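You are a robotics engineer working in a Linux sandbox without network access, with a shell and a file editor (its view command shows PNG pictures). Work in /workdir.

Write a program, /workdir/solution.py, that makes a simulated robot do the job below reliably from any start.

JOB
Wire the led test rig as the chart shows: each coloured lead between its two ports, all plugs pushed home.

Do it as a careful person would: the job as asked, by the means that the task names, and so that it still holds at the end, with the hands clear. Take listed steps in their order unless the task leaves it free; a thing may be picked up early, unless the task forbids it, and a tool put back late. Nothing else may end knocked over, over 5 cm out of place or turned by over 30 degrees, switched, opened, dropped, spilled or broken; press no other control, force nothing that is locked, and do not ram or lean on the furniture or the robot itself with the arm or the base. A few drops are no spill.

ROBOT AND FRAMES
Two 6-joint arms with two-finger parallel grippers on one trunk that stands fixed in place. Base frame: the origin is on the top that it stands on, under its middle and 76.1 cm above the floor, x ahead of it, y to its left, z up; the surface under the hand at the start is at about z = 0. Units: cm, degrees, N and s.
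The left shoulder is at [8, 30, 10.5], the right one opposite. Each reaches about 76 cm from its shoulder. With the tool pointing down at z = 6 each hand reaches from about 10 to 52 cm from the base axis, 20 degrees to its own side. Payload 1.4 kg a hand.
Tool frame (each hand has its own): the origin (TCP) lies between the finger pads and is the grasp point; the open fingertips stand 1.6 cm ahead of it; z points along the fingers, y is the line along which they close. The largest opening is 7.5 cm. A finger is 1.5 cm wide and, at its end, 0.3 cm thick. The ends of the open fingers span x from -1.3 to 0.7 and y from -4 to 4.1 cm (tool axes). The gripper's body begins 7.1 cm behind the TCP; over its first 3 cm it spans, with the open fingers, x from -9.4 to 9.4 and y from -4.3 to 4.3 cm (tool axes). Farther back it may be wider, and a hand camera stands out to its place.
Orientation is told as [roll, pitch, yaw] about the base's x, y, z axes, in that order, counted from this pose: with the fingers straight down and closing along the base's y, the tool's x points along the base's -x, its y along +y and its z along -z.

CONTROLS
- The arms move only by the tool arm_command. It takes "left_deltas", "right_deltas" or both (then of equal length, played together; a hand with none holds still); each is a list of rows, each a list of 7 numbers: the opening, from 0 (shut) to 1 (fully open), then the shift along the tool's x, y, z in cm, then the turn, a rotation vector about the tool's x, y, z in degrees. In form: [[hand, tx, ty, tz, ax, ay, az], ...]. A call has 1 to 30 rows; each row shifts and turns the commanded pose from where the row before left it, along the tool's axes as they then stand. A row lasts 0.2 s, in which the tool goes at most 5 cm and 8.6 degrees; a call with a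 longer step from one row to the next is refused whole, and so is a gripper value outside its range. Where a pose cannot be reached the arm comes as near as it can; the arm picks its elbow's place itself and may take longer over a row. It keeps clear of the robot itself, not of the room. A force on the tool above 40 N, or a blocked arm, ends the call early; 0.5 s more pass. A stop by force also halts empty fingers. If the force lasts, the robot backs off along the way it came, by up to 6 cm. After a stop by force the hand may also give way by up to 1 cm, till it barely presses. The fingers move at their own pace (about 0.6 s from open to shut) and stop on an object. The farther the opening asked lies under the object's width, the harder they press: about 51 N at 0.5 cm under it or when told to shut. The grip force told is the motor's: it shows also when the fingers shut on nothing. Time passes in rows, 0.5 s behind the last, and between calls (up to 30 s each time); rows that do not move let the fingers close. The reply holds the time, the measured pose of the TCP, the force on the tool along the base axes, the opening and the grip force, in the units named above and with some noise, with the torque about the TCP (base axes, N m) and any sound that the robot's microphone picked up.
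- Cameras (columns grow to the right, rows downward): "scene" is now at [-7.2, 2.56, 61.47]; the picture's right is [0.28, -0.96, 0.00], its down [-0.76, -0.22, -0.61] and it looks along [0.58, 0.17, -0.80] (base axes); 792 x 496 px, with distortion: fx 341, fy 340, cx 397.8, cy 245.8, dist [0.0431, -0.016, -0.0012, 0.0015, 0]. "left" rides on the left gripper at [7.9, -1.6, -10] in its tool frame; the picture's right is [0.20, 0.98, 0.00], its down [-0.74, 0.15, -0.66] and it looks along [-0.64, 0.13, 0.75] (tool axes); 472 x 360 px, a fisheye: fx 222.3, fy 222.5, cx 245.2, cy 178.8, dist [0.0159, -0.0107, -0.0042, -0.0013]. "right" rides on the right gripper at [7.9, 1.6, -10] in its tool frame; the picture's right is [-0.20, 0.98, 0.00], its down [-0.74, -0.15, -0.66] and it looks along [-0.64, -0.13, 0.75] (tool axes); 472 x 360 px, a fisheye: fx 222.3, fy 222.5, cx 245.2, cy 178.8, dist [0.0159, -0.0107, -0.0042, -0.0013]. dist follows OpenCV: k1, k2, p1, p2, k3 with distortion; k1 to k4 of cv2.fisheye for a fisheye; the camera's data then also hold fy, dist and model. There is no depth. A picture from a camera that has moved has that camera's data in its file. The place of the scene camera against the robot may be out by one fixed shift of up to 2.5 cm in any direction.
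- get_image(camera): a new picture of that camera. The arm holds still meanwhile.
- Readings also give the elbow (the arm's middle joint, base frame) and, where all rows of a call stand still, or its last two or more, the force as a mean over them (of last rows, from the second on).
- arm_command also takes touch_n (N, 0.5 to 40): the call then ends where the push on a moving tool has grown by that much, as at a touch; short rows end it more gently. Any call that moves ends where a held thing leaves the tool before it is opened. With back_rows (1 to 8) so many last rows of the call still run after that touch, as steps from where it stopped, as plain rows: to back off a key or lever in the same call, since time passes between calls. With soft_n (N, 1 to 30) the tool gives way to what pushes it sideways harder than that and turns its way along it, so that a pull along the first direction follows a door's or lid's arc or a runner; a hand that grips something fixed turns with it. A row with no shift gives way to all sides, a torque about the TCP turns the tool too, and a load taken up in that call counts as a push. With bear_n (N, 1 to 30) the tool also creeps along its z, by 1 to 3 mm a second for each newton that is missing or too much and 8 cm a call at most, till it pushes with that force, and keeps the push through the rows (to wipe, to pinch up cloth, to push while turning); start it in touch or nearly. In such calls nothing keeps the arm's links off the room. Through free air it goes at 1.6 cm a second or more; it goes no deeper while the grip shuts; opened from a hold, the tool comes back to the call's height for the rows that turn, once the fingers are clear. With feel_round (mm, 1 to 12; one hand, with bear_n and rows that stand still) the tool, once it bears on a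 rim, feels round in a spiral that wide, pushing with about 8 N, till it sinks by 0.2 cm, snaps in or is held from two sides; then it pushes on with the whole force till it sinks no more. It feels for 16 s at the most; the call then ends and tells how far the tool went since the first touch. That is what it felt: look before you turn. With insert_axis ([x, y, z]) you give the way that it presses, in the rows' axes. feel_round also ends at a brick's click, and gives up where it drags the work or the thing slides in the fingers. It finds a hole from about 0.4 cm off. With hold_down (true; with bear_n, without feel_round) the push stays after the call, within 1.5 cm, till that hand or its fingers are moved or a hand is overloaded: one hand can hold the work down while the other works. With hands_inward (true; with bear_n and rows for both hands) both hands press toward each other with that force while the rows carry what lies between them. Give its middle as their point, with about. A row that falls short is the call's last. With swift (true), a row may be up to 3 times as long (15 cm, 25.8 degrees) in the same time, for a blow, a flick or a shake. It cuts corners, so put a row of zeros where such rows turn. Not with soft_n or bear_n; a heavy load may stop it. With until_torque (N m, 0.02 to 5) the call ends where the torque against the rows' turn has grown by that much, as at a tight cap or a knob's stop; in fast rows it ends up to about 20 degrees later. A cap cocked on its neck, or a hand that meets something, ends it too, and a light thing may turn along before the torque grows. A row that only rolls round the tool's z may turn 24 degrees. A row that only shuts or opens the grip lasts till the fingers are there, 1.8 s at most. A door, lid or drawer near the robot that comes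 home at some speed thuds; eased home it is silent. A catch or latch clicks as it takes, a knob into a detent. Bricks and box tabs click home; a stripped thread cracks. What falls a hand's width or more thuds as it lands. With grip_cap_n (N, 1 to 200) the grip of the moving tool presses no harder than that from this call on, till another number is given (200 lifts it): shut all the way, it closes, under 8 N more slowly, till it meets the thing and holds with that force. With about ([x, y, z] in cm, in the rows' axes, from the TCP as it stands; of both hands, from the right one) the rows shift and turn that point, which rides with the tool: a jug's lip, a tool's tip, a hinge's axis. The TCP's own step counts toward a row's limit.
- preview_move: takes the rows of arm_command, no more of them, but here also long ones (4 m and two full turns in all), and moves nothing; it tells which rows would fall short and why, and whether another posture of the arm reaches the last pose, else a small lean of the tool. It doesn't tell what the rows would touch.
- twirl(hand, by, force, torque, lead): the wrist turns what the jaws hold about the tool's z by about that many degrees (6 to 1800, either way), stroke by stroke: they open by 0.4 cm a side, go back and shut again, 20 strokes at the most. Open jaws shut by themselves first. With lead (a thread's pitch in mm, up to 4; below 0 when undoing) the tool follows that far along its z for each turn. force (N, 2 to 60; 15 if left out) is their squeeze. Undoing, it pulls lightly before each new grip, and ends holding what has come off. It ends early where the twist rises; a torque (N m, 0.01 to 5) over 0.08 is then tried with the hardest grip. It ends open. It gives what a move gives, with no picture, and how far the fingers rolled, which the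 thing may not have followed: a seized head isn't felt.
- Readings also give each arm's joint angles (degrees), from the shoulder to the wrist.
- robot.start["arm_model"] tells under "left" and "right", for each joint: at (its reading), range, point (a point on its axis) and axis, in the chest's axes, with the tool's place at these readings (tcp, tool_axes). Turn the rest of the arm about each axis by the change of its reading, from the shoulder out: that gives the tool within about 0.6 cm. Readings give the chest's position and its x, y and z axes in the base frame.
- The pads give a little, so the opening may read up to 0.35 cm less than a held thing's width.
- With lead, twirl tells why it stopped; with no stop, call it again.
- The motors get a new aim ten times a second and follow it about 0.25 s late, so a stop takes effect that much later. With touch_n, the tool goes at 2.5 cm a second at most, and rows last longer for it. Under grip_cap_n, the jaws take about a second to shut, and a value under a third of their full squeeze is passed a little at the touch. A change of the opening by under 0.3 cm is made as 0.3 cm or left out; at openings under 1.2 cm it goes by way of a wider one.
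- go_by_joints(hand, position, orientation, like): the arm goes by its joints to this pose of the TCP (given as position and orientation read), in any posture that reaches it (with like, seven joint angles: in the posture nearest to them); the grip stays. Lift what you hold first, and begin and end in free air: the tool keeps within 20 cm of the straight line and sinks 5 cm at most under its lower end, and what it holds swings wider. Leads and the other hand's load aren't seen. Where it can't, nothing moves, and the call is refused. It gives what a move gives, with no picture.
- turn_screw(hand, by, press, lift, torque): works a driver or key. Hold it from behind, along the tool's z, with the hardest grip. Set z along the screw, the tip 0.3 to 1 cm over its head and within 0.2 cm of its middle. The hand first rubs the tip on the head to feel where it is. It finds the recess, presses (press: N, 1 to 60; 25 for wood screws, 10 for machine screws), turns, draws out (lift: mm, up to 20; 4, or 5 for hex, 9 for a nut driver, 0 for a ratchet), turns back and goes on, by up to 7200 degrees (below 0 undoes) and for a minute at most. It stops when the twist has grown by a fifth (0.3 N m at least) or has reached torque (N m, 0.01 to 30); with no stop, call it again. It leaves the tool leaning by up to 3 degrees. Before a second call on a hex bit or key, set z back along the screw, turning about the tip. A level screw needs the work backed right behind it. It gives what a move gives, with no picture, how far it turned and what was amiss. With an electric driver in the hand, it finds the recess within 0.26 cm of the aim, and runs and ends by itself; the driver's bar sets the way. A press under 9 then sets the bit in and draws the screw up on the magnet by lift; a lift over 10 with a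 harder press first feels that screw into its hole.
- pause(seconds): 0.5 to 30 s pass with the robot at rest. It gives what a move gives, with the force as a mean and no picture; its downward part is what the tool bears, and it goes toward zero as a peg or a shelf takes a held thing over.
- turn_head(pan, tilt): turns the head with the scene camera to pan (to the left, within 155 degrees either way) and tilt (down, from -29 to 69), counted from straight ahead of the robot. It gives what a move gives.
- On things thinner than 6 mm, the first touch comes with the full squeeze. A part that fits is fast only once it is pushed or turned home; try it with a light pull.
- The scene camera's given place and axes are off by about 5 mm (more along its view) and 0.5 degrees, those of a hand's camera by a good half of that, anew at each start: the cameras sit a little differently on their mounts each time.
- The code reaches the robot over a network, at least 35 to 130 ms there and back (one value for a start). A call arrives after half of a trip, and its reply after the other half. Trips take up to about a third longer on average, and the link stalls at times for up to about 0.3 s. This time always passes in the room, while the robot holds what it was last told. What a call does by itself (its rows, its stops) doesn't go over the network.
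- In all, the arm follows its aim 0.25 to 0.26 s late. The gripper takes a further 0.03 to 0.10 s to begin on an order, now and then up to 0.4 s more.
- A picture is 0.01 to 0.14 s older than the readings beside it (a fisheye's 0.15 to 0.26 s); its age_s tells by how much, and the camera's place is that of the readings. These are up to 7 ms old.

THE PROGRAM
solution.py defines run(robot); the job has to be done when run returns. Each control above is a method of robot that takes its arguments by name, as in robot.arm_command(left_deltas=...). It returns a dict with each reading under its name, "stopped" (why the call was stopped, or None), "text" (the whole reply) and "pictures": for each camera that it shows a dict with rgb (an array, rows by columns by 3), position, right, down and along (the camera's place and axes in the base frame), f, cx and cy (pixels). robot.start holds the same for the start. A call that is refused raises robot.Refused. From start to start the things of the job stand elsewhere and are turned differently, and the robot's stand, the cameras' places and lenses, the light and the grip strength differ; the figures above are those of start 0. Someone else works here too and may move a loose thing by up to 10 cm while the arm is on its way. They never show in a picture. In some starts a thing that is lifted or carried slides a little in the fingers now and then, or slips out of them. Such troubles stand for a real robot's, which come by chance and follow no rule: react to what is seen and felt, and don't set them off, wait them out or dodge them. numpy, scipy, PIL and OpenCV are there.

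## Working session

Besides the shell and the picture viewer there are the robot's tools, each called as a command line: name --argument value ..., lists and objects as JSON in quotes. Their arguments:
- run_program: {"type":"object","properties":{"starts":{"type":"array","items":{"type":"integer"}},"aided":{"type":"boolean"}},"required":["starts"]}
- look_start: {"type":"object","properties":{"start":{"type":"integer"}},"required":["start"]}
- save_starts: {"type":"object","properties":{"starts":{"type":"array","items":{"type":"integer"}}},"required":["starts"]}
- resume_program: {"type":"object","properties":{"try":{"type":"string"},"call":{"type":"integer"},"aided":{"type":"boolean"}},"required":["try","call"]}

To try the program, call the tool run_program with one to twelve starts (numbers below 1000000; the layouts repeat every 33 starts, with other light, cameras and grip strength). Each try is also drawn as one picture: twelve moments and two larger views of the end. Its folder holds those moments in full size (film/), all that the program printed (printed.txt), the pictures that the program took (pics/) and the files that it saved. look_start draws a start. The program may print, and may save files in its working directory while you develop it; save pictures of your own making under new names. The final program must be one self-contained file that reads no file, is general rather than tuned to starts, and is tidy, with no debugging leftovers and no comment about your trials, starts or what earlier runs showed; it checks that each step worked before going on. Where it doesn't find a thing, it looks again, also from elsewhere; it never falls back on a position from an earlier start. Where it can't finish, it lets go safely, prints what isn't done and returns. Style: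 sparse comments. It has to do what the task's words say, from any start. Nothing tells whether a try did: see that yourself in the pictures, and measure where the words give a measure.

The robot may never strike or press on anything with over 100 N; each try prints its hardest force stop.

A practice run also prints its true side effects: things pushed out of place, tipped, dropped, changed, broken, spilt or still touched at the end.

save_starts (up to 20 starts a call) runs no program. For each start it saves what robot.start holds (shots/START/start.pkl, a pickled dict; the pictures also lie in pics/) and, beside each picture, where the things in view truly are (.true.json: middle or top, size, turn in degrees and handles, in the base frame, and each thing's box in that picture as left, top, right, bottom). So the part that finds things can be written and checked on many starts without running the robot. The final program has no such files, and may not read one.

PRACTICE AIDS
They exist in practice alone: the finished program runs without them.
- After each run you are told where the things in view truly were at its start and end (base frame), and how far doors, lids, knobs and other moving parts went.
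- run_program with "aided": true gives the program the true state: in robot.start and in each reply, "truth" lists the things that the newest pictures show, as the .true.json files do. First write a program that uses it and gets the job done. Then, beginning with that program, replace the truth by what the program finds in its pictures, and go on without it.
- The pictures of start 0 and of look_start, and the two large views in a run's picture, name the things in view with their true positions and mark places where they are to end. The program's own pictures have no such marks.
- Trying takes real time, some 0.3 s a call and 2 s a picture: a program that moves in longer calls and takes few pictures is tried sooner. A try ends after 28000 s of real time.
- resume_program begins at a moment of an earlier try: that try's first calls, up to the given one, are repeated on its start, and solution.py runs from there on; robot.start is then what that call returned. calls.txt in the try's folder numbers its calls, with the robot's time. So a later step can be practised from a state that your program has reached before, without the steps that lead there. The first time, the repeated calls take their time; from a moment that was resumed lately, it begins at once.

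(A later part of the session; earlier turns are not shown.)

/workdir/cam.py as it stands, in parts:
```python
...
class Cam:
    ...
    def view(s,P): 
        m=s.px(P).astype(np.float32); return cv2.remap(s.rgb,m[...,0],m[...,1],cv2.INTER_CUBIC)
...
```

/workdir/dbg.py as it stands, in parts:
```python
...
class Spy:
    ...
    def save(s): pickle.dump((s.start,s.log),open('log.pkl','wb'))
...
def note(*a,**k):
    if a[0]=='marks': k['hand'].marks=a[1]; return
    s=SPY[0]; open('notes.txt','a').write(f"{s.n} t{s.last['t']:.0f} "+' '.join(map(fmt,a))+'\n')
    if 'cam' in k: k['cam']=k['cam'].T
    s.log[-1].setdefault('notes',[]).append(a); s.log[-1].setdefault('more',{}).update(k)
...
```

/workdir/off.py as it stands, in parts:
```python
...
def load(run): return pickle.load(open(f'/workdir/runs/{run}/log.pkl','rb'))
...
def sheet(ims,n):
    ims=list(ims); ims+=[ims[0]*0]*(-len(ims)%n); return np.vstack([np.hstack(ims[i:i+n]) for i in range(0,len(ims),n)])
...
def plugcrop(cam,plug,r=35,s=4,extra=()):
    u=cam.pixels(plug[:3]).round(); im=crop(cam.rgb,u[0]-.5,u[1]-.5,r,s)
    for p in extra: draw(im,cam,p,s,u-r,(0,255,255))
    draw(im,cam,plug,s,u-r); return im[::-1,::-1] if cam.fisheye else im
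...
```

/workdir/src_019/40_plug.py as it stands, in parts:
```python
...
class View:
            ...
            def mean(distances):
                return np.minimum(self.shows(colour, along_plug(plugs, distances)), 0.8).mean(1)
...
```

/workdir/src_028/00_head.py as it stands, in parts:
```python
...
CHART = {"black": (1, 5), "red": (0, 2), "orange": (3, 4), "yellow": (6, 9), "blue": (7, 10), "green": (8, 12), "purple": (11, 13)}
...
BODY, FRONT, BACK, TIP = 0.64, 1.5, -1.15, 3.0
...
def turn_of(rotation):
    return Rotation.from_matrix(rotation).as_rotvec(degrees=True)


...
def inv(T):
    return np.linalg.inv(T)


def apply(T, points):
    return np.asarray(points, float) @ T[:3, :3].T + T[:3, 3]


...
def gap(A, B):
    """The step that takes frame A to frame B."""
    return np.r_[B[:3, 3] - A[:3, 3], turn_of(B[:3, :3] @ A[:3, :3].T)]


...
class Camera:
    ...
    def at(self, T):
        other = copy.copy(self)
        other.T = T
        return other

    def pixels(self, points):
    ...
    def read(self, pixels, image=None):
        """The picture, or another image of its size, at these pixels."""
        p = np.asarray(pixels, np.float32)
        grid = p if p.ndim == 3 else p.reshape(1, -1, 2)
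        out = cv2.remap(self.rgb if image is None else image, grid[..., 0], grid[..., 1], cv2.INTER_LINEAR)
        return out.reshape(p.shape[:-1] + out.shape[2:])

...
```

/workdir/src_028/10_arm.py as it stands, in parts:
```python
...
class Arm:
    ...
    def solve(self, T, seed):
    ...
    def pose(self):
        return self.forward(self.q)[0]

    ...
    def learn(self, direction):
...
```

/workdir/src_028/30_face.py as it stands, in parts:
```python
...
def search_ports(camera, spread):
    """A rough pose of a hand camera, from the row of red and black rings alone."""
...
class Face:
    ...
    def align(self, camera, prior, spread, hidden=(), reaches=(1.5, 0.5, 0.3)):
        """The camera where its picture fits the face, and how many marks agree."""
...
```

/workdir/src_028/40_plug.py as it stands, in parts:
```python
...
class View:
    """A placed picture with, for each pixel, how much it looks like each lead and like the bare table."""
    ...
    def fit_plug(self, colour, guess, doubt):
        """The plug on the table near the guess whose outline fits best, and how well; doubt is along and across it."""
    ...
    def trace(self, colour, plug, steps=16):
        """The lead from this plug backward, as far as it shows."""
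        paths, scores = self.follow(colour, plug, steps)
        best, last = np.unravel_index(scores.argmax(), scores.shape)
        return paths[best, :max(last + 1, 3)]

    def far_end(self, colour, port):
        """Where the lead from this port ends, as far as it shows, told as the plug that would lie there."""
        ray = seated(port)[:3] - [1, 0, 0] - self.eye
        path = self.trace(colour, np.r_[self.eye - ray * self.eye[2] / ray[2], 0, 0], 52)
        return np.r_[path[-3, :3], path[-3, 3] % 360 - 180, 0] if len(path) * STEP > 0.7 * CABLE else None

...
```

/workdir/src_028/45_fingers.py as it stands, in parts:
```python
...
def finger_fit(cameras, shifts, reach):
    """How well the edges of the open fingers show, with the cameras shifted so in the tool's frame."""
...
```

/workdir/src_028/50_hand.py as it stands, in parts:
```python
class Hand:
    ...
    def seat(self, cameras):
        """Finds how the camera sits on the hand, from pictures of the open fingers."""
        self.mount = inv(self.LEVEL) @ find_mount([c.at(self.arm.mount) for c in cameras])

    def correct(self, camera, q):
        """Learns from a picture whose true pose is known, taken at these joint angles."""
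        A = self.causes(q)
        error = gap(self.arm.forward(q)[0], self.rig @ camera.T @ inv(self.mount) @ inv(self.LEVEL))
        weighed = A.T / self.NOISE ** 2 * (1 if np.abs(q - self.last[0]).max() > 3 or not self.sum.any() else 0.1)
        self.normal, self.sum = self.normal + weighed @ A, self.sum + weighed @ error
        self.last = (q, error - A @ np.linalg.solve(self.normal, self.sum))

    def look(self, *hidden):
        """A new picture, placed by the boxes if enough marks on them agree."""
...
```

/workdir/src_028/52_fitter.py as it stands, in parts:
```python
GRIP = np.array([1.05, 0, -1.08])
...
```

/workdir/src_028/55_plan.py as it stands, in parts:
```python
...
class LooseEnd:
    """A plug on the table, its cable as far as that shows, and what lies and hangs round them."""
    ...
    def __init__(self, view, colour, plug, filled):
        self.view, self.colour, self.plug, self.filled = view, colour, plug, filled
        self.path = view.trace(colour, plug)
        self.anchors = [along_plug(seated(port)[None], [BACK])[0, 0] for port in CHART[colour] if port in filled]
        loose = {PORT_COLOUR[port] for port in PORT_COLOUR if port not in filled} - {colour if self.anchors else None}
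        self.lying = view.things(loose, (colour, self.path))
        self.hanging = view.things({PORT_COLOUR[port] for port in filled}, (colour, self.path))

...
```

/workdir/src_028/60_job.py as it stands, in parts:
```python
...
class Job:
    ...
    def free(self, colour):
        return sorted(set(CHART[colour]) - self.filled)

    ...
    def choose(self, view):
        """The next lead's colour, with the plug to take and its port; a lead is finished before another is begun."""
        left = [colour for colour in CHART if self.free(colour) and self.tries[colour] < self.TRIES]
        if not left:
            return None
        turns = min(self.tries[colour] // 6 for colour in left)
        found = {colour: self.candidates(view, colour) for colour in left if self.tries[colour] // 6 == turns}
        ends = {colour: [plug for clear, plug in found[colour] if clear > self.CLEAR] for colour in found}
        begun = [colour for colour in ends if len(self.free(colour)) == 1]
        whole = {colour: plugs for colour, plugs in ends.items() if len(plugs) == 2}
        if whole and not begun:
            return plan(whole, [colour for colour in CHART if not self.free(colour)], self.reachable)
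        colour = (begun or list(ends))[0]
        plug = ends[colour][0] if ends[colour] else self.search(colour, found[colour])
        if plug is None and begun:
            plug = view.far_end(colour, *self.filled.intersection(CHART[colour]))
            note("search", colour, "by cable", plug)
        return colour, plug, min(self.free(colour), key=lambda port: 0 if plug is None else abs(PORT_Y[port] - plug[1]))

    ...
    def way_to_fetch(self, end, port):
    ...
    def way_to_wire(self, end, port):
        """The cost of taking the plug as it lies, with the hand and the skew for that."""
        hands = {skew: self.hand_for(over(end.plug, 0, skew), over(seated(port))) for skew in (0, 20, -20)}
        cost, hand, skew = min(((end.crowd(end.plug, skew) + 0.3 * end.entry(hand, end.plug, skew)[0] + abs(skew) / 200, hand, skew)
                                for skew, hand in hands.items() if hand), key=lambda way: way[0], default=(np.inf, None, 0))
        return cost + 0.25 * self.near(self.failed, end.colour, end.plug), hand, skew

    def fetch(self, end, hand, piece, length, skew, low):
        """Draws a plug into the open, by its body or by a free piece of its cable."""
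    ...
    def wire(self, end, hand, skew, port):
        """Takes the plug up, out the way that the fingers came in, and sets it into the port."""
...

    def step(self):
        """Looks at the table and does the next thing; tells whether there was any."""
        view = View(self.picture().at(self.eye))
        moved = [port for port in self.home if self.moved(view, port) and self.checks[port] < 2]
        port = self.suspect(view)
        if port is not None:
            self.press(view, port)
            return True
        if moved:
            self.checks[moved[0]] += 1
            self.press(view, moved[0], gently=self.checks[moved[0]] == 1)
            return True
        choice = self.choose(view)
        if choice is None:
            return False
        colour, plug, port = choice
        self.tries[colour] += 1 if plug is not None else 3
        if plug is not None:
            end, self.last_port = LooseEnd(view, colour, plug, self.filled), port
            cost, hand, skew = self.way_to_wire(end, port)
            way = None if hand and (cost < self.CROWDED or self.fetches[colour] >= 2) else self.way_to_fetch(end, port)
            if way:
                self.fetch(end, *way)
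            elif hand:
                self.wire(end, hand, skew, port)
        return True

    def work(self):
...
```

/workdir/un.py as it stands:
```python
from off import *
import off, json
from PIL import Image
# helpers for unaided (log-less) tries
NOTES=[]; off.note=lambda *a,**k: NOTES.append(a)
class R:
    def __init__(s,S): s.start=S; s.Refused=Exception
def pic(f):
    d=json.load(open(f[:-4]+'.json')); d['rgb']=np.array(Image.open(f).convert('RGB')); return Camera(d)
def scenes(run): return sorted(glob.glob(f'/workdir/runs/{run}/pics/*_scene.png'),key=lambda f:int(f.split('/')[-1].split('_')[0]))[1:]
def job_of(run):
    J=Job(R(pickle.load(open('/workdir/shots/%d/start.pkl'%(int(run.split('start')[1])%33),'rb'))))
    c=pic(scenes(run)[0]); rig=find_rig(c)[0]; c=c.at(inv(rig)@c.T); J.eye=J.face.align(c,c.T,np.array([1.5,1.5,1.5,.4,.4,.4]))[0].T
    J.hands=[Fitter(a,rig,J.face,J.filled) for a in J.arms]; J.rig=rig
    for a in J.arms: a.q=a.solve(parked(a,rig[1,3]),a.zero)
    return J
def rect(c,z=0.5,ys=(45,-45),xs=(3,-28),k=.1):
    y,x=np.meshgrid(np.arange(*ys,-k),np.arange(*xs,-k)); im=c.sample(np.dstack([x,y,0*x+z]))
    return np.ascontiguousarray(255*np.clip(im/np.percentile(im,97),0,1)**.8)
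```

View /workdir/v/b.png

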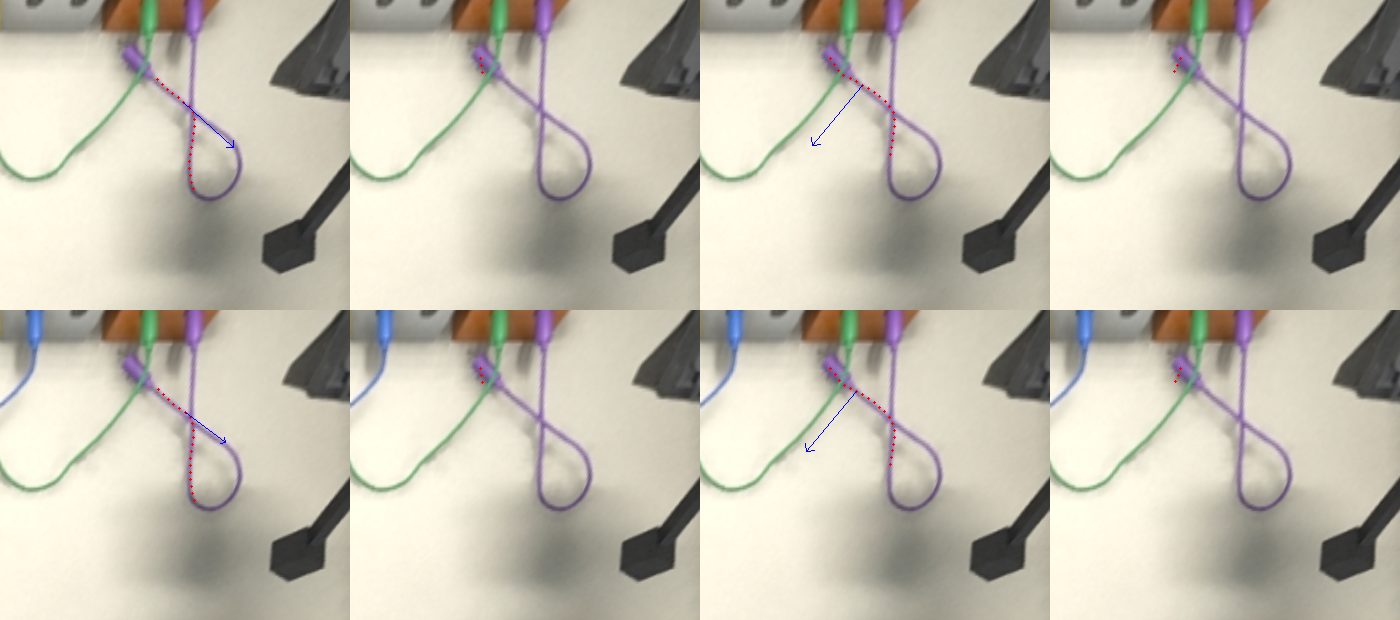

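```bash
cd /workdir; cat > sub.py <<'E'
def sub(p,*pairs):
    s=open(p).read()
    for a,b in pairs:
        assert s.count(a)==1,(p,a); s=s.replace(a,b)
    open(p,'w').write(s)
E
python3 - <<'E'
from sub import sub
sub('src/60_job.py',
('''        if plug is None and begun:
            plug = view.far_end(colour, *self.filled.intersection(CHART[colour]))
            note("search", colour, "by cable", plug)
''',''),
('''        colour, plug, port = choice
        self.tries[colour] += 1 if plug is not None else 3
        if plug is not None:
            end, self.last_port = LooseEnd(view, colour, plug, self.filled), port
            cost, hand, skew = self.way_to_wire(end, port)
            way = None if hand and (cost < self.CROWDED or self.fetches[colour] >= 2) else self.way_to_fetch(end, port)
            if way:
                self.fetch(end, *way)
            elif hand:
                self.wire(end, hand, skew, port)
        return True
''','''        self.attempt(view, *choice)
        return True
'''),
('''    def step(self):''','''    def attempt(self, view, colour, plug, port):
        """Wires the plug if it lies free, else draws it into the open, as also one that shows only by its cable."""
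        shows = plug is not None
        if not shows and len(self.free(colour)) == 1:
            plug = view.far_end(colour, *self.filled.intersection(CHART[colour]))
            note("search", colour, "by cable", plug)
        self.tries[colour] += 1 if plug is not None else 3
        if plug is not None:
            end, self.last_port = LooseEnd(view, colour, plug, self.filled), port
            cost, hand, skew = self.way_to_wire(end, port) if shows else (np.inf, None, 0)
            way = None if hand and (cost < self.CROWDED or self.fetches[colour] >= 2) else self.way_to_fetch(end, port)
            if way:
                self.fetch(end, *way)
            elif hand:
                self.wire(end, hand, skew, port)
            else:
                note("search", colour, "no way", plug)
                self.unseen += 2 * [(colour, plug)]

    def step(self):'''))
sub('src/55_plan.py',
('''        self.path = view.trace(colour, plug)
''','''        paths = [view.trace(colour, plug + [0, 0, 0, turned, 0]) for turned in (0, 30, -30)]
        self.path = paths[0] if len(paths[0]) > 8 else max(paths, key=len)
'''))
E
cat > us.py <<'E'
from un import *
# us.py run first last [yl yr]: rectified scene pictures of an unaided try
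run=sys.argv[1]; J=job_of(run); F=scenes(run)[1:]; ys=tuple(map(float,sys.argv[4:6])) or (45,-45)
print(len(F),[f.split('/')[-1][:-10] for f in F]); ims=[]
for f in F[int(sys.argv[2]):int(sys.argv[3])]:
    im=rect(pic(f).at(J.eye),ys=ys,k=.15); cv2.putText(im,f.split('/')[-1][:-10],(3,200),0,.5,(0,0,255),1); ims.append(im)
save('b',sheet(ims,1500//ims[0].shape[1]))
E
python3 us.py 028_start5011 0 40 45 -10
```

```text
29 ['023', '070', '088', '110', '149', '187', '250', '309', '328', '350', '368', '383', '404', '460', '477', '537', '591', '630', '663', '700', '736', '771', '789', '807', '824', '846', '869', '886', '969']
```

View /workdir/v/b.png

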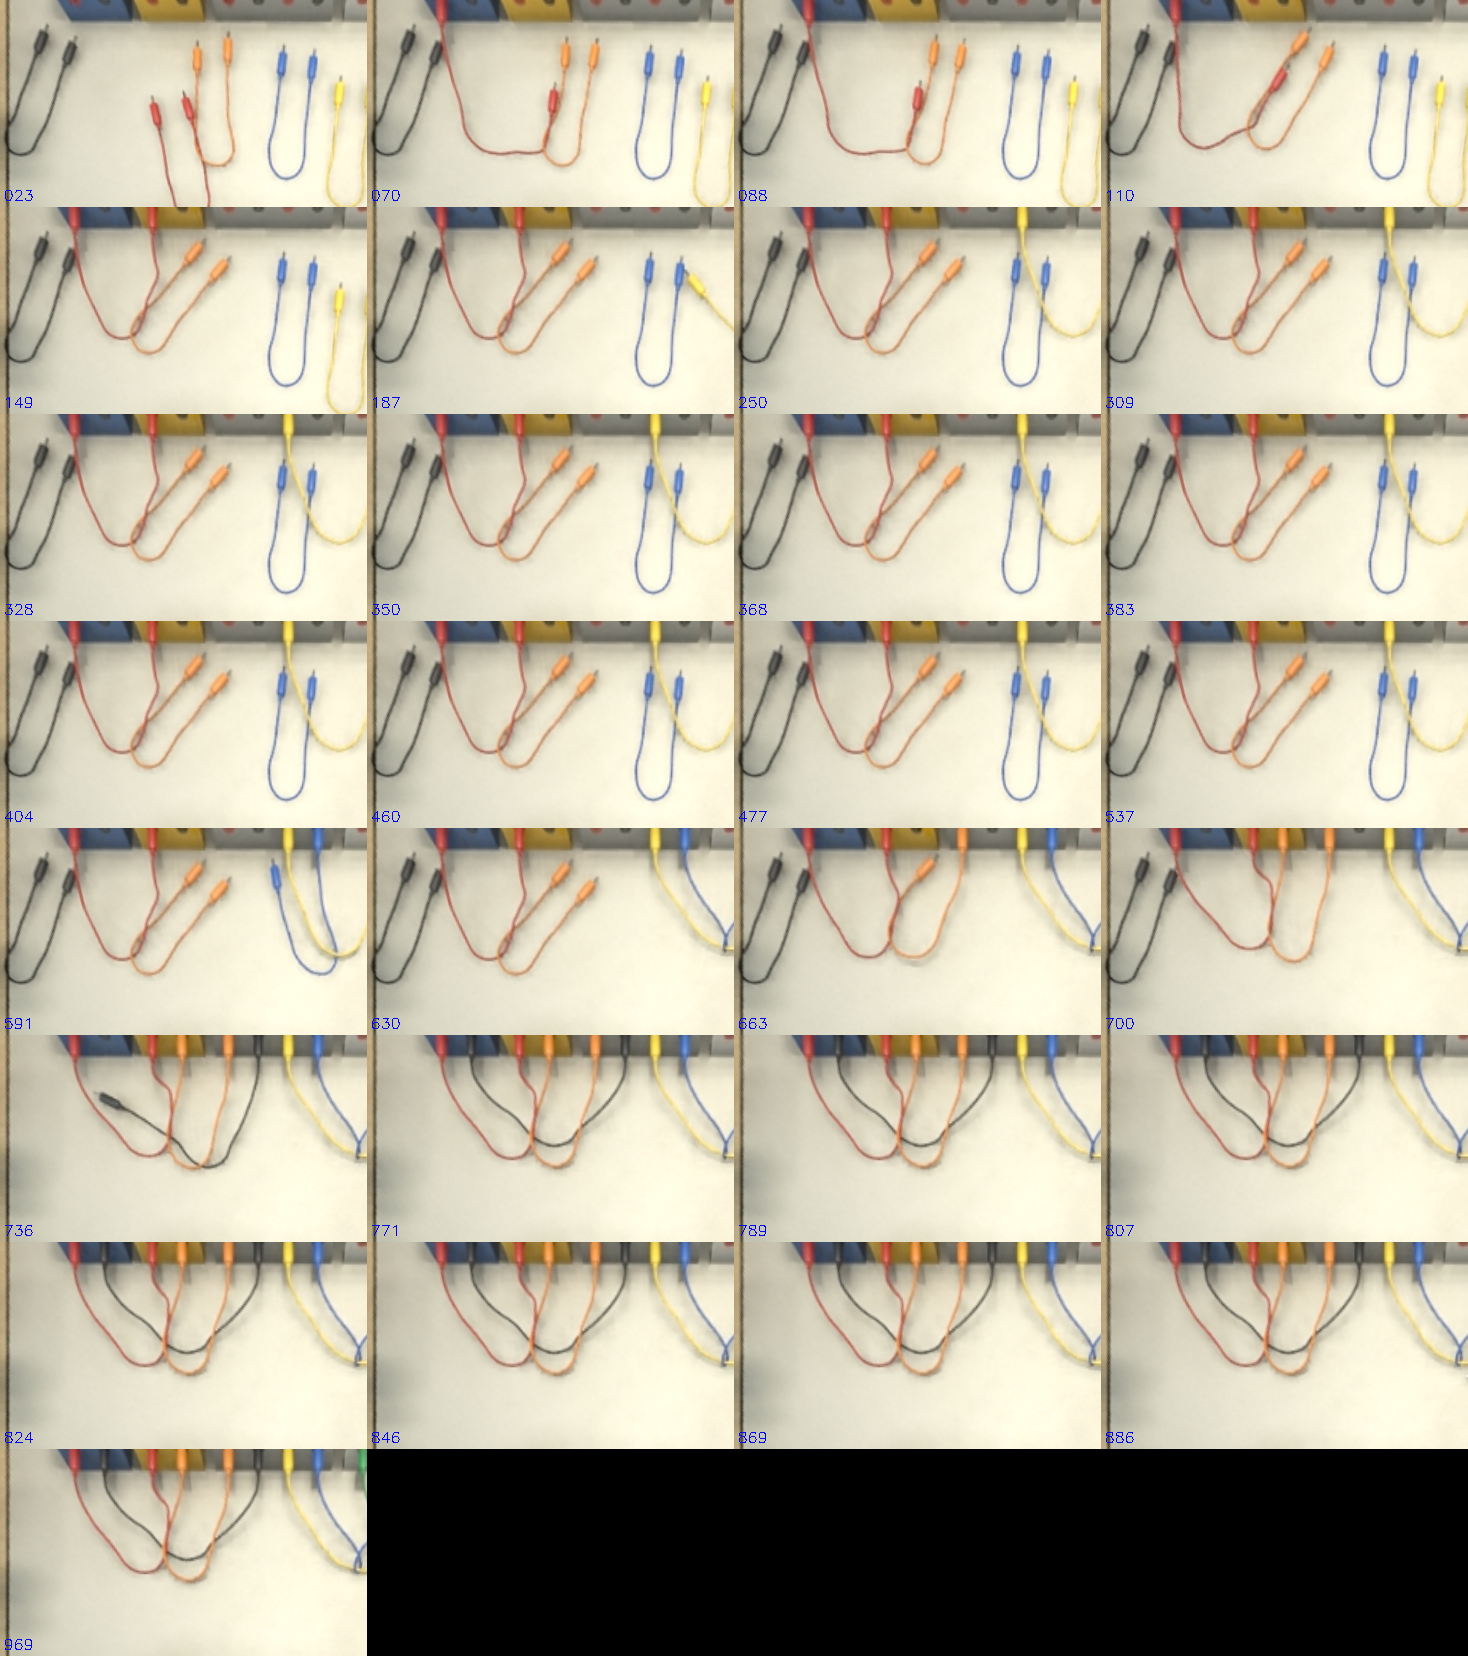

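```bash
cd /workdir; cat > us.py <<'E'
from un import *
# us.py run n,n,n|all yl yr: rectified scene pictures of an unaided try
run=sys.argv[1]; J=job_of(run); F=scenes(run)[1:]; ys=tuple(map(float,sys.argv[3:5])) or (45,-45); name=lambda f:f.split('/')[-1][:-10]
if sys.argv[2]=='all': print(len(F),*map(name,F))
ims=[]
for f in F:
    if sys.argv[2]=='all' or name(f) in sys.argv[2].split(','):
        im=rect(pic(f).at(J.eye),ys=ys,k=.15); cv2.putText(im,name(f),(3,200),0,.5,(0,0,255),1); ims.append(im)
save('b',sheet(ims,1500//ims[0].shape[1]))
E
python3 us.py 028_start5011 250,309,328,350,368,383,404,460,477,537,771,789,807,824,846,869,886,969 0 -37
```

```text
(no output)
```

View /workdir/v/b.png

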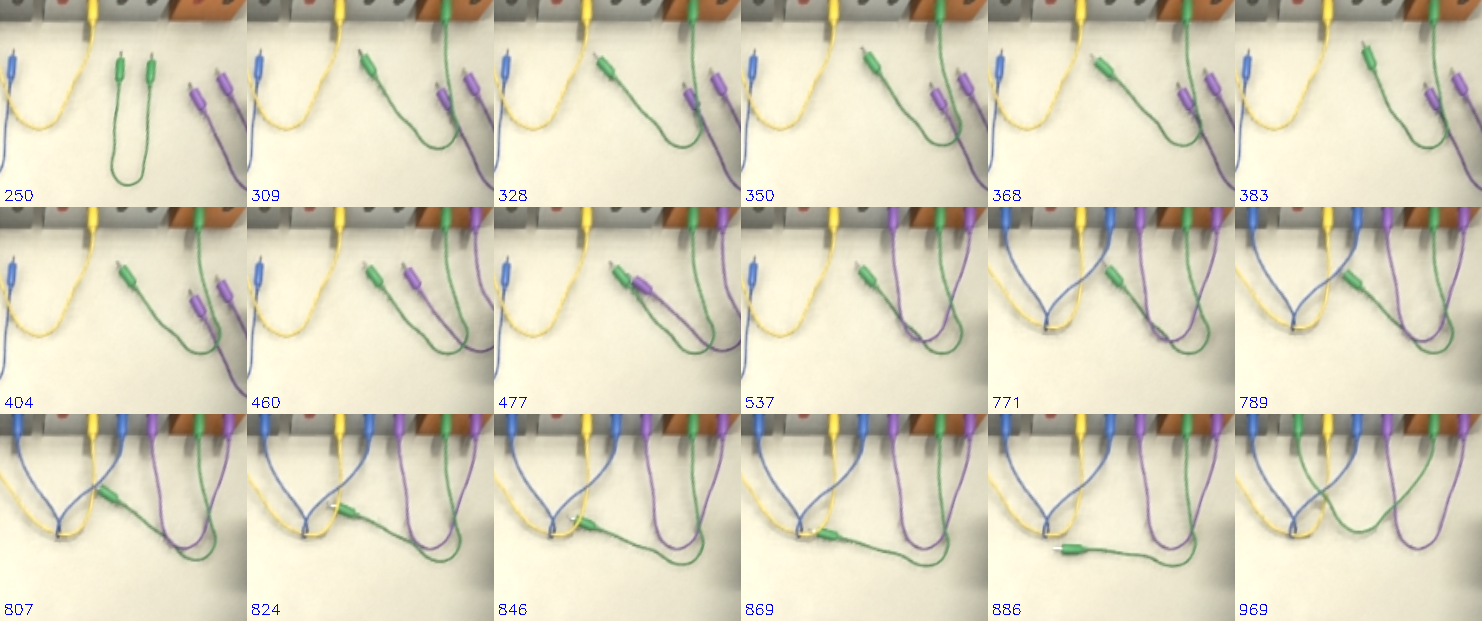

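```bash
cd /workdir; ls runs/028_start5011/pics | grep png | awk -F_ '$1>=309 && $1<=480' | tr '\n' ' '; cat > uh.py <<'E'
from un import *
ims=[]
for n in sys.argv[2].split(','):
    f=glob.glob(f'runs/{sys.argv[1]}/pics/{n}_*.png')[0]; im=np.ascontiguousarray(cv2.resize(pic(f).rgb[::-1,::-1][90:330,110:350],None,fx=1.5,fy=1.5)); cv2.putText(im,n,(5,20),0,.6,(255,255,0),2); ims.append(im)
save('b',sheet(ims,4))
E

```

```text
309_scene.png 311_right.png 313_right.png 321_right.png 328_scene.png 330_right.png 332_right.png 341_right.png 350_scene.png 352_right.png 354_right.png 361_right.png 368_scene.png 370_right.png 383_scene.png 385_right.png 387_right.png 395_right.png 404_scene.png 406_right.png 408_right.png 416_right.png 420_right.png 422_right.png 424_right.png 428_right.png 436_right.png 438_right.png 441_right.png 445_right.png 460_scene.png 462_right.png 464_right.png 471_right.png 477_scene.png 479_right.png 
```

```bash
cd /workdir; python3 uh.py 028_start5011 311,313,321,354,361,408,416,471
```

```text
(no output)
```

View /workdir/v/b.png

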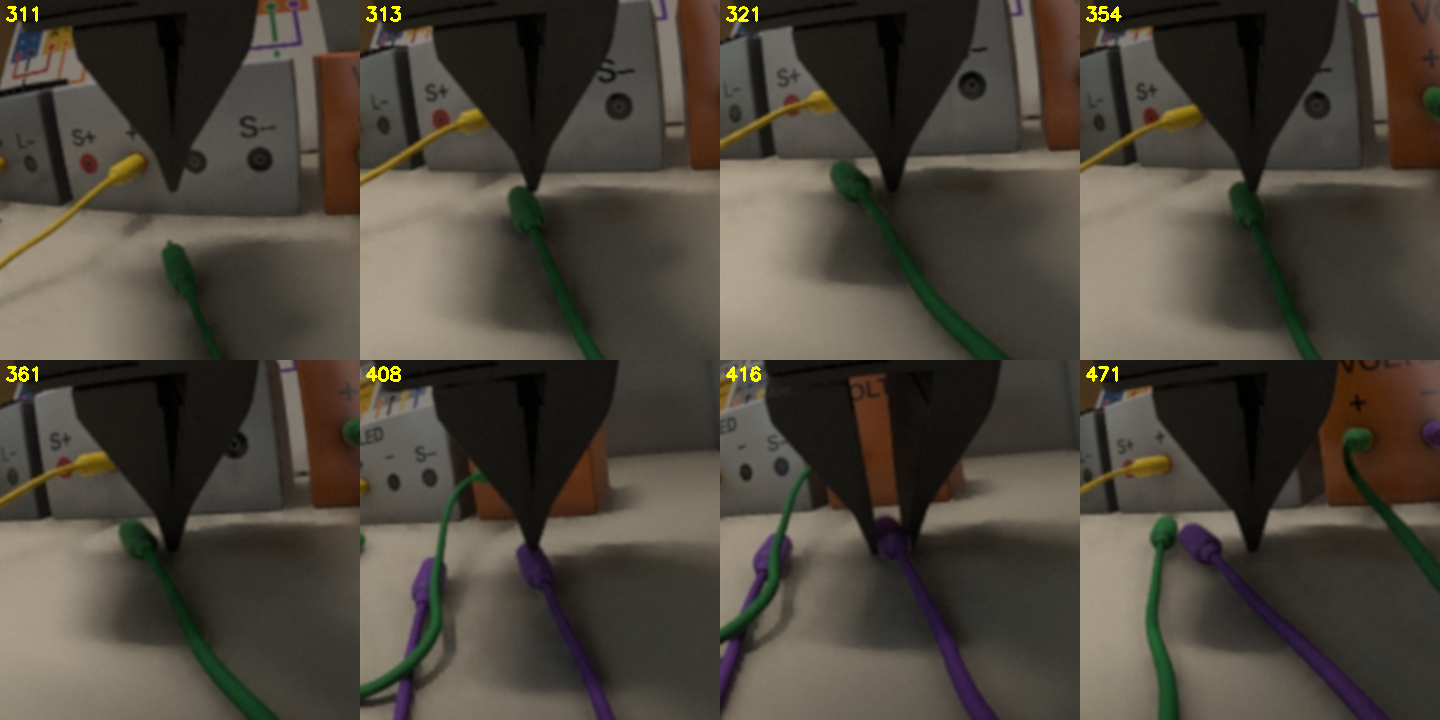

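```bash
cd /workdir; cat > a26.py <<'E'
from off import *
# missed picks: when does the plug move?
n=0; Z=[]
for d in sorted(sum([glob.glob(f'runs/{r}*') for r in sys.argv[1].split(',')],[])):
    S,L=load(d[5:])
    for i,e in enumerate(L):
        P=[a for a in e.get('notes',[]) if a[0]=='pick' and a[2]==2 and a[4]>.12]
        if not P: continue
        a=P[0]; side=list(e['r']['pictures'])[0]; j=next(k for k in range(i,len(L)) if any(b[0]=='light' for b in L[k].get('notes',[])))
        lt=[b for b in L[j]['notes'] if b[0]=='light'][0]; n+=1
        sh=next(b for k in range(j,len(L)) for b in L[k].get('notes',[]) if b[0]=='shut')
        tcp=np.array(L[i-1]['r'][side+'_position'])
        def tp(k):
            T=[t for t in L[k]['r'].get('truth',[]) if t['name']==a[1]+' test plug']
            return min(T,key=lambda t:np.linalg.norm(np.array(t['centre'])-tcp)) if T else None
        h=np.radians(a[3][3]); lat=np.array([-np.sin(h),np.cos(h),0]); t0=tp(i)
        Z.append((sh[2],a[3][2],t0['centre'][2] if t0 else np.nan,a[5]))
        if not 1<sh[2]<1.3:
            print(d[9:],e['n'],side[0],a[1][:3],'fit z%.2f h%.0f r%.0f c%.2f m%d k%d'%(*a[3][2:],a[4],a[5],a[6]),'W',sh[2],'| truez',t0 and t0['centre'][2],*[('%.1f/%.1f'%((np.array(tp(k)['centre'])-t0['centre'])@lat,L[k]['r'][side+'_grip_width']) if t0 else '')+'(%.1f)'%(L[k]['r'][side+'_position'][2]-tcp[2]) for k in range(i+1,j+1)])
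print(n)
E
python3 a26.py 021,023,024,026
```

```text
start43 305 r yel fit z0.72 h2 r3 c0.20 m22 k0 W 0.03 | truez 0.7 0.0/0.0(-0.4) 0.0/2.2(-0.5) 0.0/2.2(-1.6) -0.0/0.1(-1.6)
start43 322 r yel fit z1.15 h-6 r-20 c0.41 m20 k0 W 0.41 | truez 0.7 0.0/0.0(-0.3) 0.0/0.0(-0.0) 0.0/2.2(0.1) 0.1/2.2(-1.3) 1.6/0.5(-1.4)
start47 554 r pur fit z1.11 h-7 r18 c0.16 m5 k0 W 0.0 | truez None (-0.2) (-0.1) (-0.1) (-0.9) (-0.7)
start51 467 r gre fit z0.77 h6 r-5 c0.30 m7 k0 W 0.0 | truez None (0.0) (-0.0) (-0.0) (-0.0) (-0.1) (-0.1)
start51 486 r gre fit z0.75 h5 r-4 c0.32 m8 k0 W 0.0 | truez None (0.0) (0.0) (0.0) (-0.1) (-0.1) (-0.1)
start51 520 r gre fit z0.75 h5 r-4 c0.32 m7 k0 W 0.0 | truez None (0.0) (0.0) (0.0) (-0.0) (-0.0) (-0.0)
start56 495 l bla fit z0.81 h24 r7 c0.16 m8 k0 W 0.09 | truez 0.7 0.0/0.0(-0.5) 0.0/2.2(-0.6) 0.0/2.2(-1.4) 0.1/0.1(-1.6)
start106 372 r yel fit z0.89 h-29 r-10 c0.48 m10 k0 W 0.0 | truez 0.7 0.0/0.0(-0.4) 0.0/0.0(-0.1) -0.2/2.2(-0.1) -0.2/2.2(-0.5) -0.1/0.0(-1.3)
start112 294 r blu fit z0.66 h10 r1 c0.46 m21 k0 W 0.0 | truez 0.7 0.0/0.0(-0.3) 0.0/2.2(-0.4) 0.0/2.2(-0.8) 0.4/0.0(-0.8)
start127 353 l ora fit z0.67 h-55 r-1 c0.51 m7 k0 W 0.0 | truez 0.7 -0.1/0.0(-0.3) -0.1/0.0(-0.3) -0.2/0.0(-0.3) -1.3/2.2(-0.2) 3.1/2.2(-1.5) -1.4/0.0(-1.6)
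start1003 255 l blu fit z0.73 h-3 r-3 c0.36 m23 k0 W 0.0 | truez 0.6 -0.1/0.0(-0.1) -0.2/0.0(-0.2) -0.1/0.0(-0.2) 0.5/2.2(-0.1) 0.3/2.2(-0.3) 0.2/0.0(-1.4)
start1003 467 l bla fit z0.69 h49 r-2 c0.19 m0 k0 W 0.0 | truez 0.7 0.6/0.0(-0.3) 1.7/2.2(-0.2) 1.8/2.2(-0.9) 1.8/0.0(-1.5)
start163 434 l red fit z0.93 h-3 r-11 c0.41 m11 k0 W 0.0 | truez 0.7 0.0/0.0(-0.6) 0.2/2.2(-0.7) 0.2/2.2(-1.0) 0.1/0.0(-1.0)
start2005 501 l bla fit z0.76 h-3 r-5 c0.30 m5 k-20 W 0.0 | truez 0.7 0.0/0.0(-0.1) 0.0/0.0(-0.1) 0.0/2.2(-0.1) -1.5/2.2(-0.5) -1.4/0.0(-0.5)
start2005 571 l bla fit z0.72 h-38 r-3 c0.36 m5 k-20 W 0.0 | truez 0.7 0.0/0.0(-0.5) -0.6/2.2(-0.5) -0.6/2.2(-0.6) -0.4/0.0(-0.6)
start3012 130 r blu fit z0.67 h55 r-1 c0.35 m8 k0 W 0.0 | truez 0.7 0.0/0.0(-0.2) 0.0/2.2(-0.2) 0.0/2.2(-1.1) 0.1/0.5(-0.7)
start3012 184 l ora fit z0.71 h-3 r-3 c0.51 m22 k0 W 0.0 | truez 0.6 -0.2/0.0(0.1) -0.4/0.0(0.1) -0.4/0.0(0.1) -2.0/2.2(0.1) -2.3/2.2(-1.0) -2.3/0.9(-1.0)
start3012 464 l yel fit z0.69 h-33 r2 c0.39 m7 k0 W 0.0 | truez 0.7 0.0/1.1(-0.5) 0.0/1.1(-0.4) 0.0/1.1(-0.8) 0.7/2.1(-0.8) 0.6/2.1(-1.2) -0.0/0.0(-1.2)
start3012 497 l yel fit z0.65 h-30 r0 c0.47 m7 k-20 W 0.11 | truez 0.7 0.0/0.0(-0.1) -0.5/2.2(-0.1) -0.6/2.2(-1.5) -1.3/0.1(-1.6)
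start3012 693 l red fit z0.97 h-66 r-13 c0.24 m0 k0 W 0.0 | truez 0.9 0.4/0.0(-0.9) 0.6/0.0(-0.7) 0.9/0.0(-0.5) 2.0/2.2(-0.4) 2.3/2.2(-1.2) 1.5/0.0(-1.6)
661
```

```bash
cd /workdir; cat > a27.py <<'E'
from off import *
B=[];W=[]
for d in sorted(sum([glob.glob(f'runs/{r}*') for r in sys.argv[1].split(',')],[])):
    S,L=load(d[5:]); Z=collections.defaultdict(list); M={}
    for i,e in enumerate(L):
        for a in e.get('notes',[]):
            if a[0]=='flat' and 1<a[1]<1.35: Z['left' if 'left_deltas' in e['kw'] else 'right'].append(a[3])
            if a[0]=='shut': M[list(e['r']['pictures'])[0]]=e['more']['mount'][:3,3]
    for s in Z: B.append((np.median(Z[s]),s[0],d[14:],len(Z[s]),np.std(Z[s]),M[s])); W+=list(np.array(Z[s])-np.median(Z[s]))
B.sort(key=lambda b:b[0]); print(np.percentile([b[0] for b in B],[0,5,25,50,75,95,100]),np.percentile(W,[1,5,25,50,75,95,99]))
for b in B[:3]+B[-5:]: print('%.2f'%b[0],*b[1:4],'%.2f'%b[4],b[5])
for s in 'lr': m=np.array([b[5] for b in B if b[1]==s]); print(s,m.mean(0),m.std(0),[np.corrcoef(m[:,k],[b[0] for b in B if b[1]==s])[0,1].round(2) for k in range(3)])
E
python3 a27.py 021,023,024,026
cat > t40.py <<'E'
from un import *
for run in sorted(glob.glob('runs/028_*')):
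    J=job_of(run[5:]); o=run[9:]
    for h in J.hands:
        F=sorted(glob.glob(f'{run}/pics/0[0-2]*_{h.arm.side}.png'))[1:3]; cams=[pic(f) for f in F]
        c0=pic(f'{run}/pics/000_{h.arm.side}.png'); h.seat(cams); sh=apply(h.LEVEL,h.mount[:3,3])-h.arm.mount[:3,3]
        o+=f" {h.mount[:3,3]} fit {finger_fit([c.at(h.arm.mount) for c in cams],sh[None],.06)[0]:.2f}"
    print(o)
E
python3 t40.py
```

```text
[1.29 1.4  1.45 1.49 1.53 1.61 1.63] [-0.24 -0.16 -0.05  0.    0.04  0.15  0.25]
1.29 r 56 5 0.15 [-12.29   1.39   2.5 ]
1.33 r 160 8 0.09 [-12.29   1.59   2.48]
1.38 r 127 9 0.03 [-12.54   1.55   2.63]
1.61 l 55 7 0.12 [-12.26  -1.69   2.52]
1.62 l 62 7 0.07 [-12.2   -1.81   2.75]
1.62 r 115 9 0.06 [-12.29   1.62   2.21]
1.63 r 106 8 0.06 [-12.18   1.64   2.36]
1.63 r 51 8 0.08 [-12.25   1.8    2.11]
l [-12.5   -1.63   2.58] [0.3  0.15 0.16] [np.float64(0.08), np.float64(0.01), np.float64(0.07)]
r [-12.44   1.65   2.54] [0.27 0.17 0.21] [np.float64(0.22), np.float64(0.15), np.float64(-0.23)]
start5000 [-12.77  -1.52   2.66] fit 0.75 [-12.25   1.86   2.55] fit 0.89
start5001 [-12.72  -1.86   2.43] fit 0.87 [-12.52   1.73   2.9 ] fit 1.00
start5002 [-12.67  -1.76   2.6 ] fit 0.95 [-12.6    1.53   2.64] fit 0.91
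start5003 [-12.71  -1.85   2.83] fit 0.86 [-12.56   1.92   2.75] fit 0.83
start5004 [-12.04  -1.47   2.72] fit 0.76 [-12.3    1.62   2.76] fit 0.64
start5005 [-13.15  -0.99   2.44] fit 0.77 [-12.23   1.73   2.26] fit 0.73
start5006 [-12.24  -1.45   2.27] fit 0.94 [-13.22   1.6    2.51] fit 0.86
start5007 [-12.65  -1.41   2.63] fit 0.73 [-12.72   1.48   2.44] fit 0.70
start5008 [-12.83  -1.35   2.73] fit 0.70 [-12.18   1.74   2.24] fit 0.71
start5009 [-12.09  -1.56   2.45] fit 0.84 [-12.27   1.82   2.58] fit 0.81
start5010 [-12.38  -1.8    2.7 ] fit 0.73 [-12.76   1.73   2.8 ] fit 0.82
start5011 [-12.71  -1.89   3.03] fit 1.00 [-12.42   1.41   2.77] fit 0.64
```

```bash
cd /workdir; cat > t41.py <<'E'
from un import *
run='028_start5011'; J=job_of(run); num=lambda f:int(f.split('/')[-1].split('_')[0]); cams=[]
def put(h,c): h.arm.q=h.arm.solve(c.T@inv(h.arm.mount),h.arm.zero)
for h in J.hands:
    h.F=sorted(glob.glob(f'runs/{run}/pics/*_{h.arm.side}.png'),key=num); h.arm.mount=h.arm.mount; V=[]
    for f in h.F[1:3]:
        c=pic(f); put(h,c); g=c.at(h.pose@h.mount); sp=np.array([1.5,1.2,1.2,3.5,3,3]); V.append((J.face.align(search_ports(g,sp),g.T,sp,reaches=(.6,.4,.3))[0],h.arm.q))
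    h.seat([c for c,_ in V])
    for c,q in V: h.correct(c,q); cams.append(c)
J.face.learn(cams); h=J.hands[1]; J.filled.update({0,2,6,9,12}); ims=[]
for f in h.F[3:]:
    if num(f)>420: break
    c=pic(f); put(h,c); h.snap=lambda: c.at(h.pose@h.mount); before=h.pose; cam=h.look()
    if num(f) in(311,313,321,352,354,361,406,408,416):
        v=View(cam); col='green' if num(f)<400 else 'purple'; g=np.r_[apply(h.pose,GRIP)[:2],BODY,turn_of(h.pose[:3,:3])[2],0]
        p,cl=v.fit_plug(col,g,np.array([.6,.6,0,8,6])); print(num(f),NOTES[-1][1],'pose',h.pose[:3,3],turn_of(h.pose[:3,:3]),'corr',gap(before,h.pose),'plug',p,round(cl,2),'rel',apply(inv(h.pose),p[:3]))
        im=plugcrop(cam,p,45,4); u=cam.pixels(apply(h.pose@inv(h.LEVEL),[[.3,0,1.73]]))[0]-cam.pixels(p[:3]).round(); im=np.ascontiguousarray(im); cv2.circle(im,(int(180-4*u[0]),int(180-4*u[1])),3,(255,255,0),-1); ims.append(im)
save('b',sheet(ims[1:],4))
E
python3 t41.py
```

```text
311 10 pose [ -8.23 -18.98   6.76] [-0.33  1.31 30.02] corr [-0.39 -0.07 -0.13  0.24  0.27 -0.28] plug [ -7.19 -18.22   0.74  31.63  -3.66] 0.37 rel [ 1.43  0.14 -5.99]
313 5 pose [ -7.5  -18.91   3.18] [-0.85 -0.14 31.72] corr [ 0.21  0.11  0.03  0.11 -0.6  -0.14] plug [ -7.14 -18.28   0.7   30.99  -2.14] 0.29 rel [ 0.65  0.38 -2.47]
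321 0 pose [ -7.71 -18.77   1.49] [-0.55 -0.77 31.28] corr [0. 0. 0. 0. 0. 0.] plug [ -8.1  -17.07   0.66  36.49  -0.59] 0.13 rel [ 0.54  1.66 -0.82]
352 9 pose [ -7.95 -20.66   6.63] [-0.78  1.3  31.5 ] corr [-0.26 -0.15 -0.04 -0.02  0.11 -0.16] plug [ -6.82 -19.71   0.74  34.27  -3.87] 0.35 rel [ 1.61  0.26 -5.85]
354 0 pose [ -7.57 -20.64   3.05] [-0.79  0.83 34.06] corr [0. 0. 0. 0. 0. 0.] plug [ -7.1  -20.01   0.71  32.68  -2.62] 0.27 rel [ 0.78  0.28 -2.33]
361 5 pose [ -6.98 -20.21   1.8 ] [ 0.5  -1.04 33.11] corr [ 0.75  0.06  0.48  0.28 -1.28  0.2 ] plug [ -6.42 -18.19   0.65  37.62  -0.23] 0.25 rel [ 1.55  1.39 -1.19]
406 9 pose [-10.86 -34.26   7.06] [ 0.8   1.39 22.64] corr [-0.17  0.05  0.14  0.6   0.39 -0.45] plug [ -9.8  -33.54   0.71  28.22  -2.81] 0.44 rel [ 1.39  0.14 -6.32]
408 8 pose [-10.71 -33.99   3.17] [ 0.15  0.72 28.1 ] corr [ 0.11  0.2   0.02  0.15  0.04 -0.1 ] plug [ -9.98 -33.56   0.72  30.76  -2.92] 0.35 rel [ 0.87  0.02 -2.45]
416 7 pose [-10.4  -34.2    1.83] [ 0.21 -0.63 27.48] corr [ 0.48  0.02  0.5   0.49 -1.21  0.34] plug [-10.36 -34.03   0.8   28.24  -6.18] 0.3 rel [ 0.09  0.13 -1.03]
```

View /workdir/v/b.png

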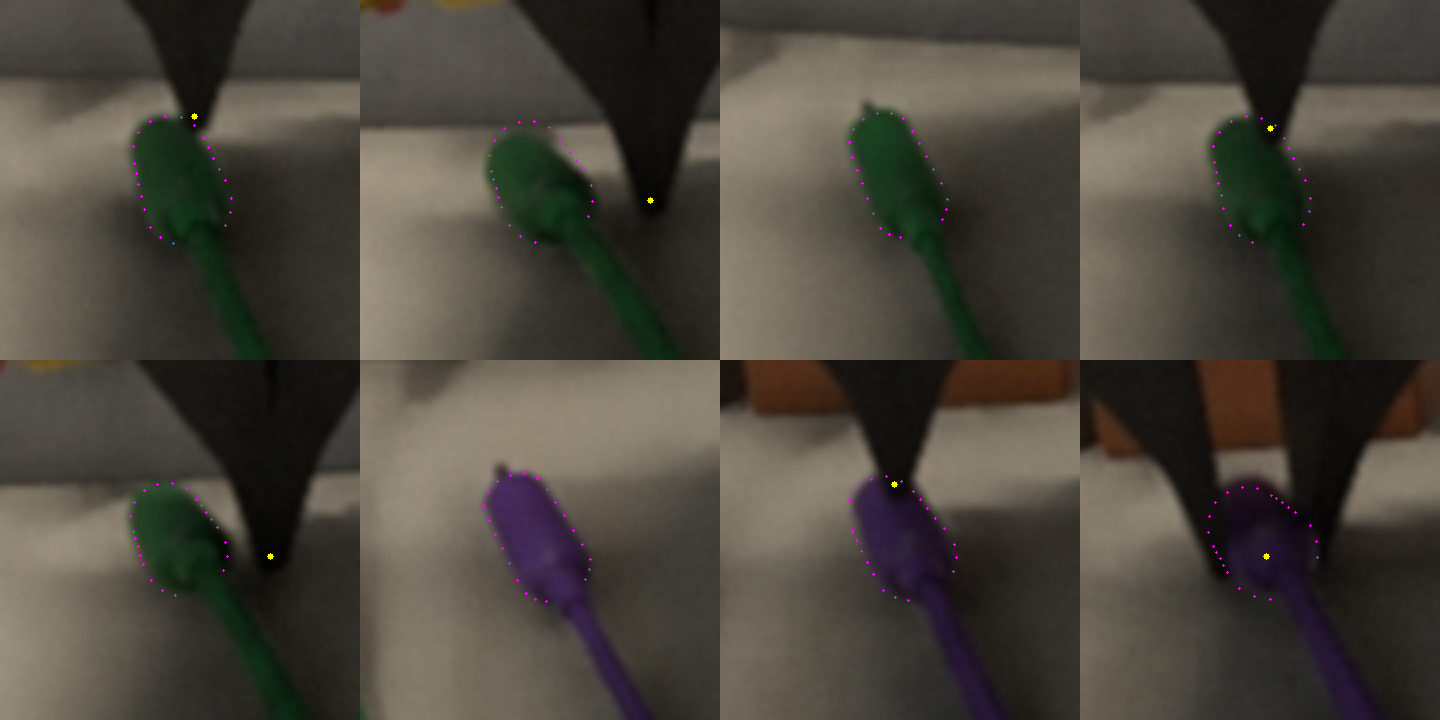

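```bash
cd /workdir; cat > a28.py <<'E'
from off import *
R=[]
for d in sorted(sum([glob.glob(f'runs/{r}*') for r in sys.argv[1].split(',')],[])):
    S,L=load(d[5:])
    for i,e in enumerate(L):
        P=[a for a in e.get('notes',[]) if a[0]=='pick' and a[2]==2 and a[4]>.12]
        if not P: continue
        a=P[0]; side=list(e['r']['pictures'])[0]; j=next(k for k in range(i,len(L)) if any(b[0]=='light' for b in L[k].get('notes',[])))
        k2=next(k for k in range(j,len(L)) if any(b[0]=='shut' for b in L[k].get('notes',[]))); sh=[b for b in L[k2]['notes'] if b[0]=='shut'][0]
        pose=e['more']['cam']@inv(L[k2]['more']['mount']); z0=pose[2,3]; r0=np.array(L[i-1]['r'][side+'_position'])
        z=[z0+L[k]['r'][side+'_position'][2]-r0[2] for k in range(i+1,j)]
        top=a[3][2]+.64; h=np.radians(a[3][3]); lat=np.array([-np.sin(h),np.cos(h),0]); off=[(pose[:3,3]+L[k]['r'][side+'_position']-r0-a[3][:3])@lat for k in (i-1,i+1,j-2)]
        R.append((z0,z[0],min(z[:-1]),z[-2],z[-1],len(z)-3,a[3][2],*off,not 1<sh[2]<1.3))
R=np.array(R)
for k,n in enumerate(['low look (3.72)','after go (3.22)','min','at opening','lowered (2.02)','trims','plug z','lat low','lat go','lat open']): print(n,np.percentile(R[:,k],[1,5,25,50,75,95,99]))
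for lo,hi in((0,2.7),(2.7,2.85),(2.85,3),(3,3.2),(3.2,3.4),(3.4,9)): m=(R[:,2]>=lo)&(R[:,2]<hi); print(lo,hi,m.sum(),R[m,-1].sum())
E
python3 a28.py 021,023,024,026
```

```text
low look (3.72) [2.95 3.17 3.37 3.49 3.63 3.88 4.12]
after go (3.22) [2.85 2.94 3.09 3.22 3.32 3.58 3.8 ]
min [2.75 2.88 3.02 3.13 3.23 3.35 3.47]
at opening [2.77 2.91 3.07 3.16 3.26 3.39 3.6 ]
lowered (2.02) [1.6  1.66 1.83 1.95 2.04 2.3  2.88]
trims [0. 0. 0. 0. 1. 2. 2.]
plug z [0.64 0.65 0.68 0.7  0.72 0.85 1.16]
lat low [-0.54 -0.37 -0.14 -0.02  0.12  0.36  0.53]
lat go [-0.37 -0.23 -0.08  0.01  0.1   0.26  0.46]
lat open [-0.3  -0.18 -0.06  0.01  0.08  0.24  0.48]
0 2.7 5 1.0
2.7 2.85 19 2.0
2.85 3 113 6.0
3 3.2 299 4.0
3.2 3.4 211 4.0
3.4 9 14 3.0
```

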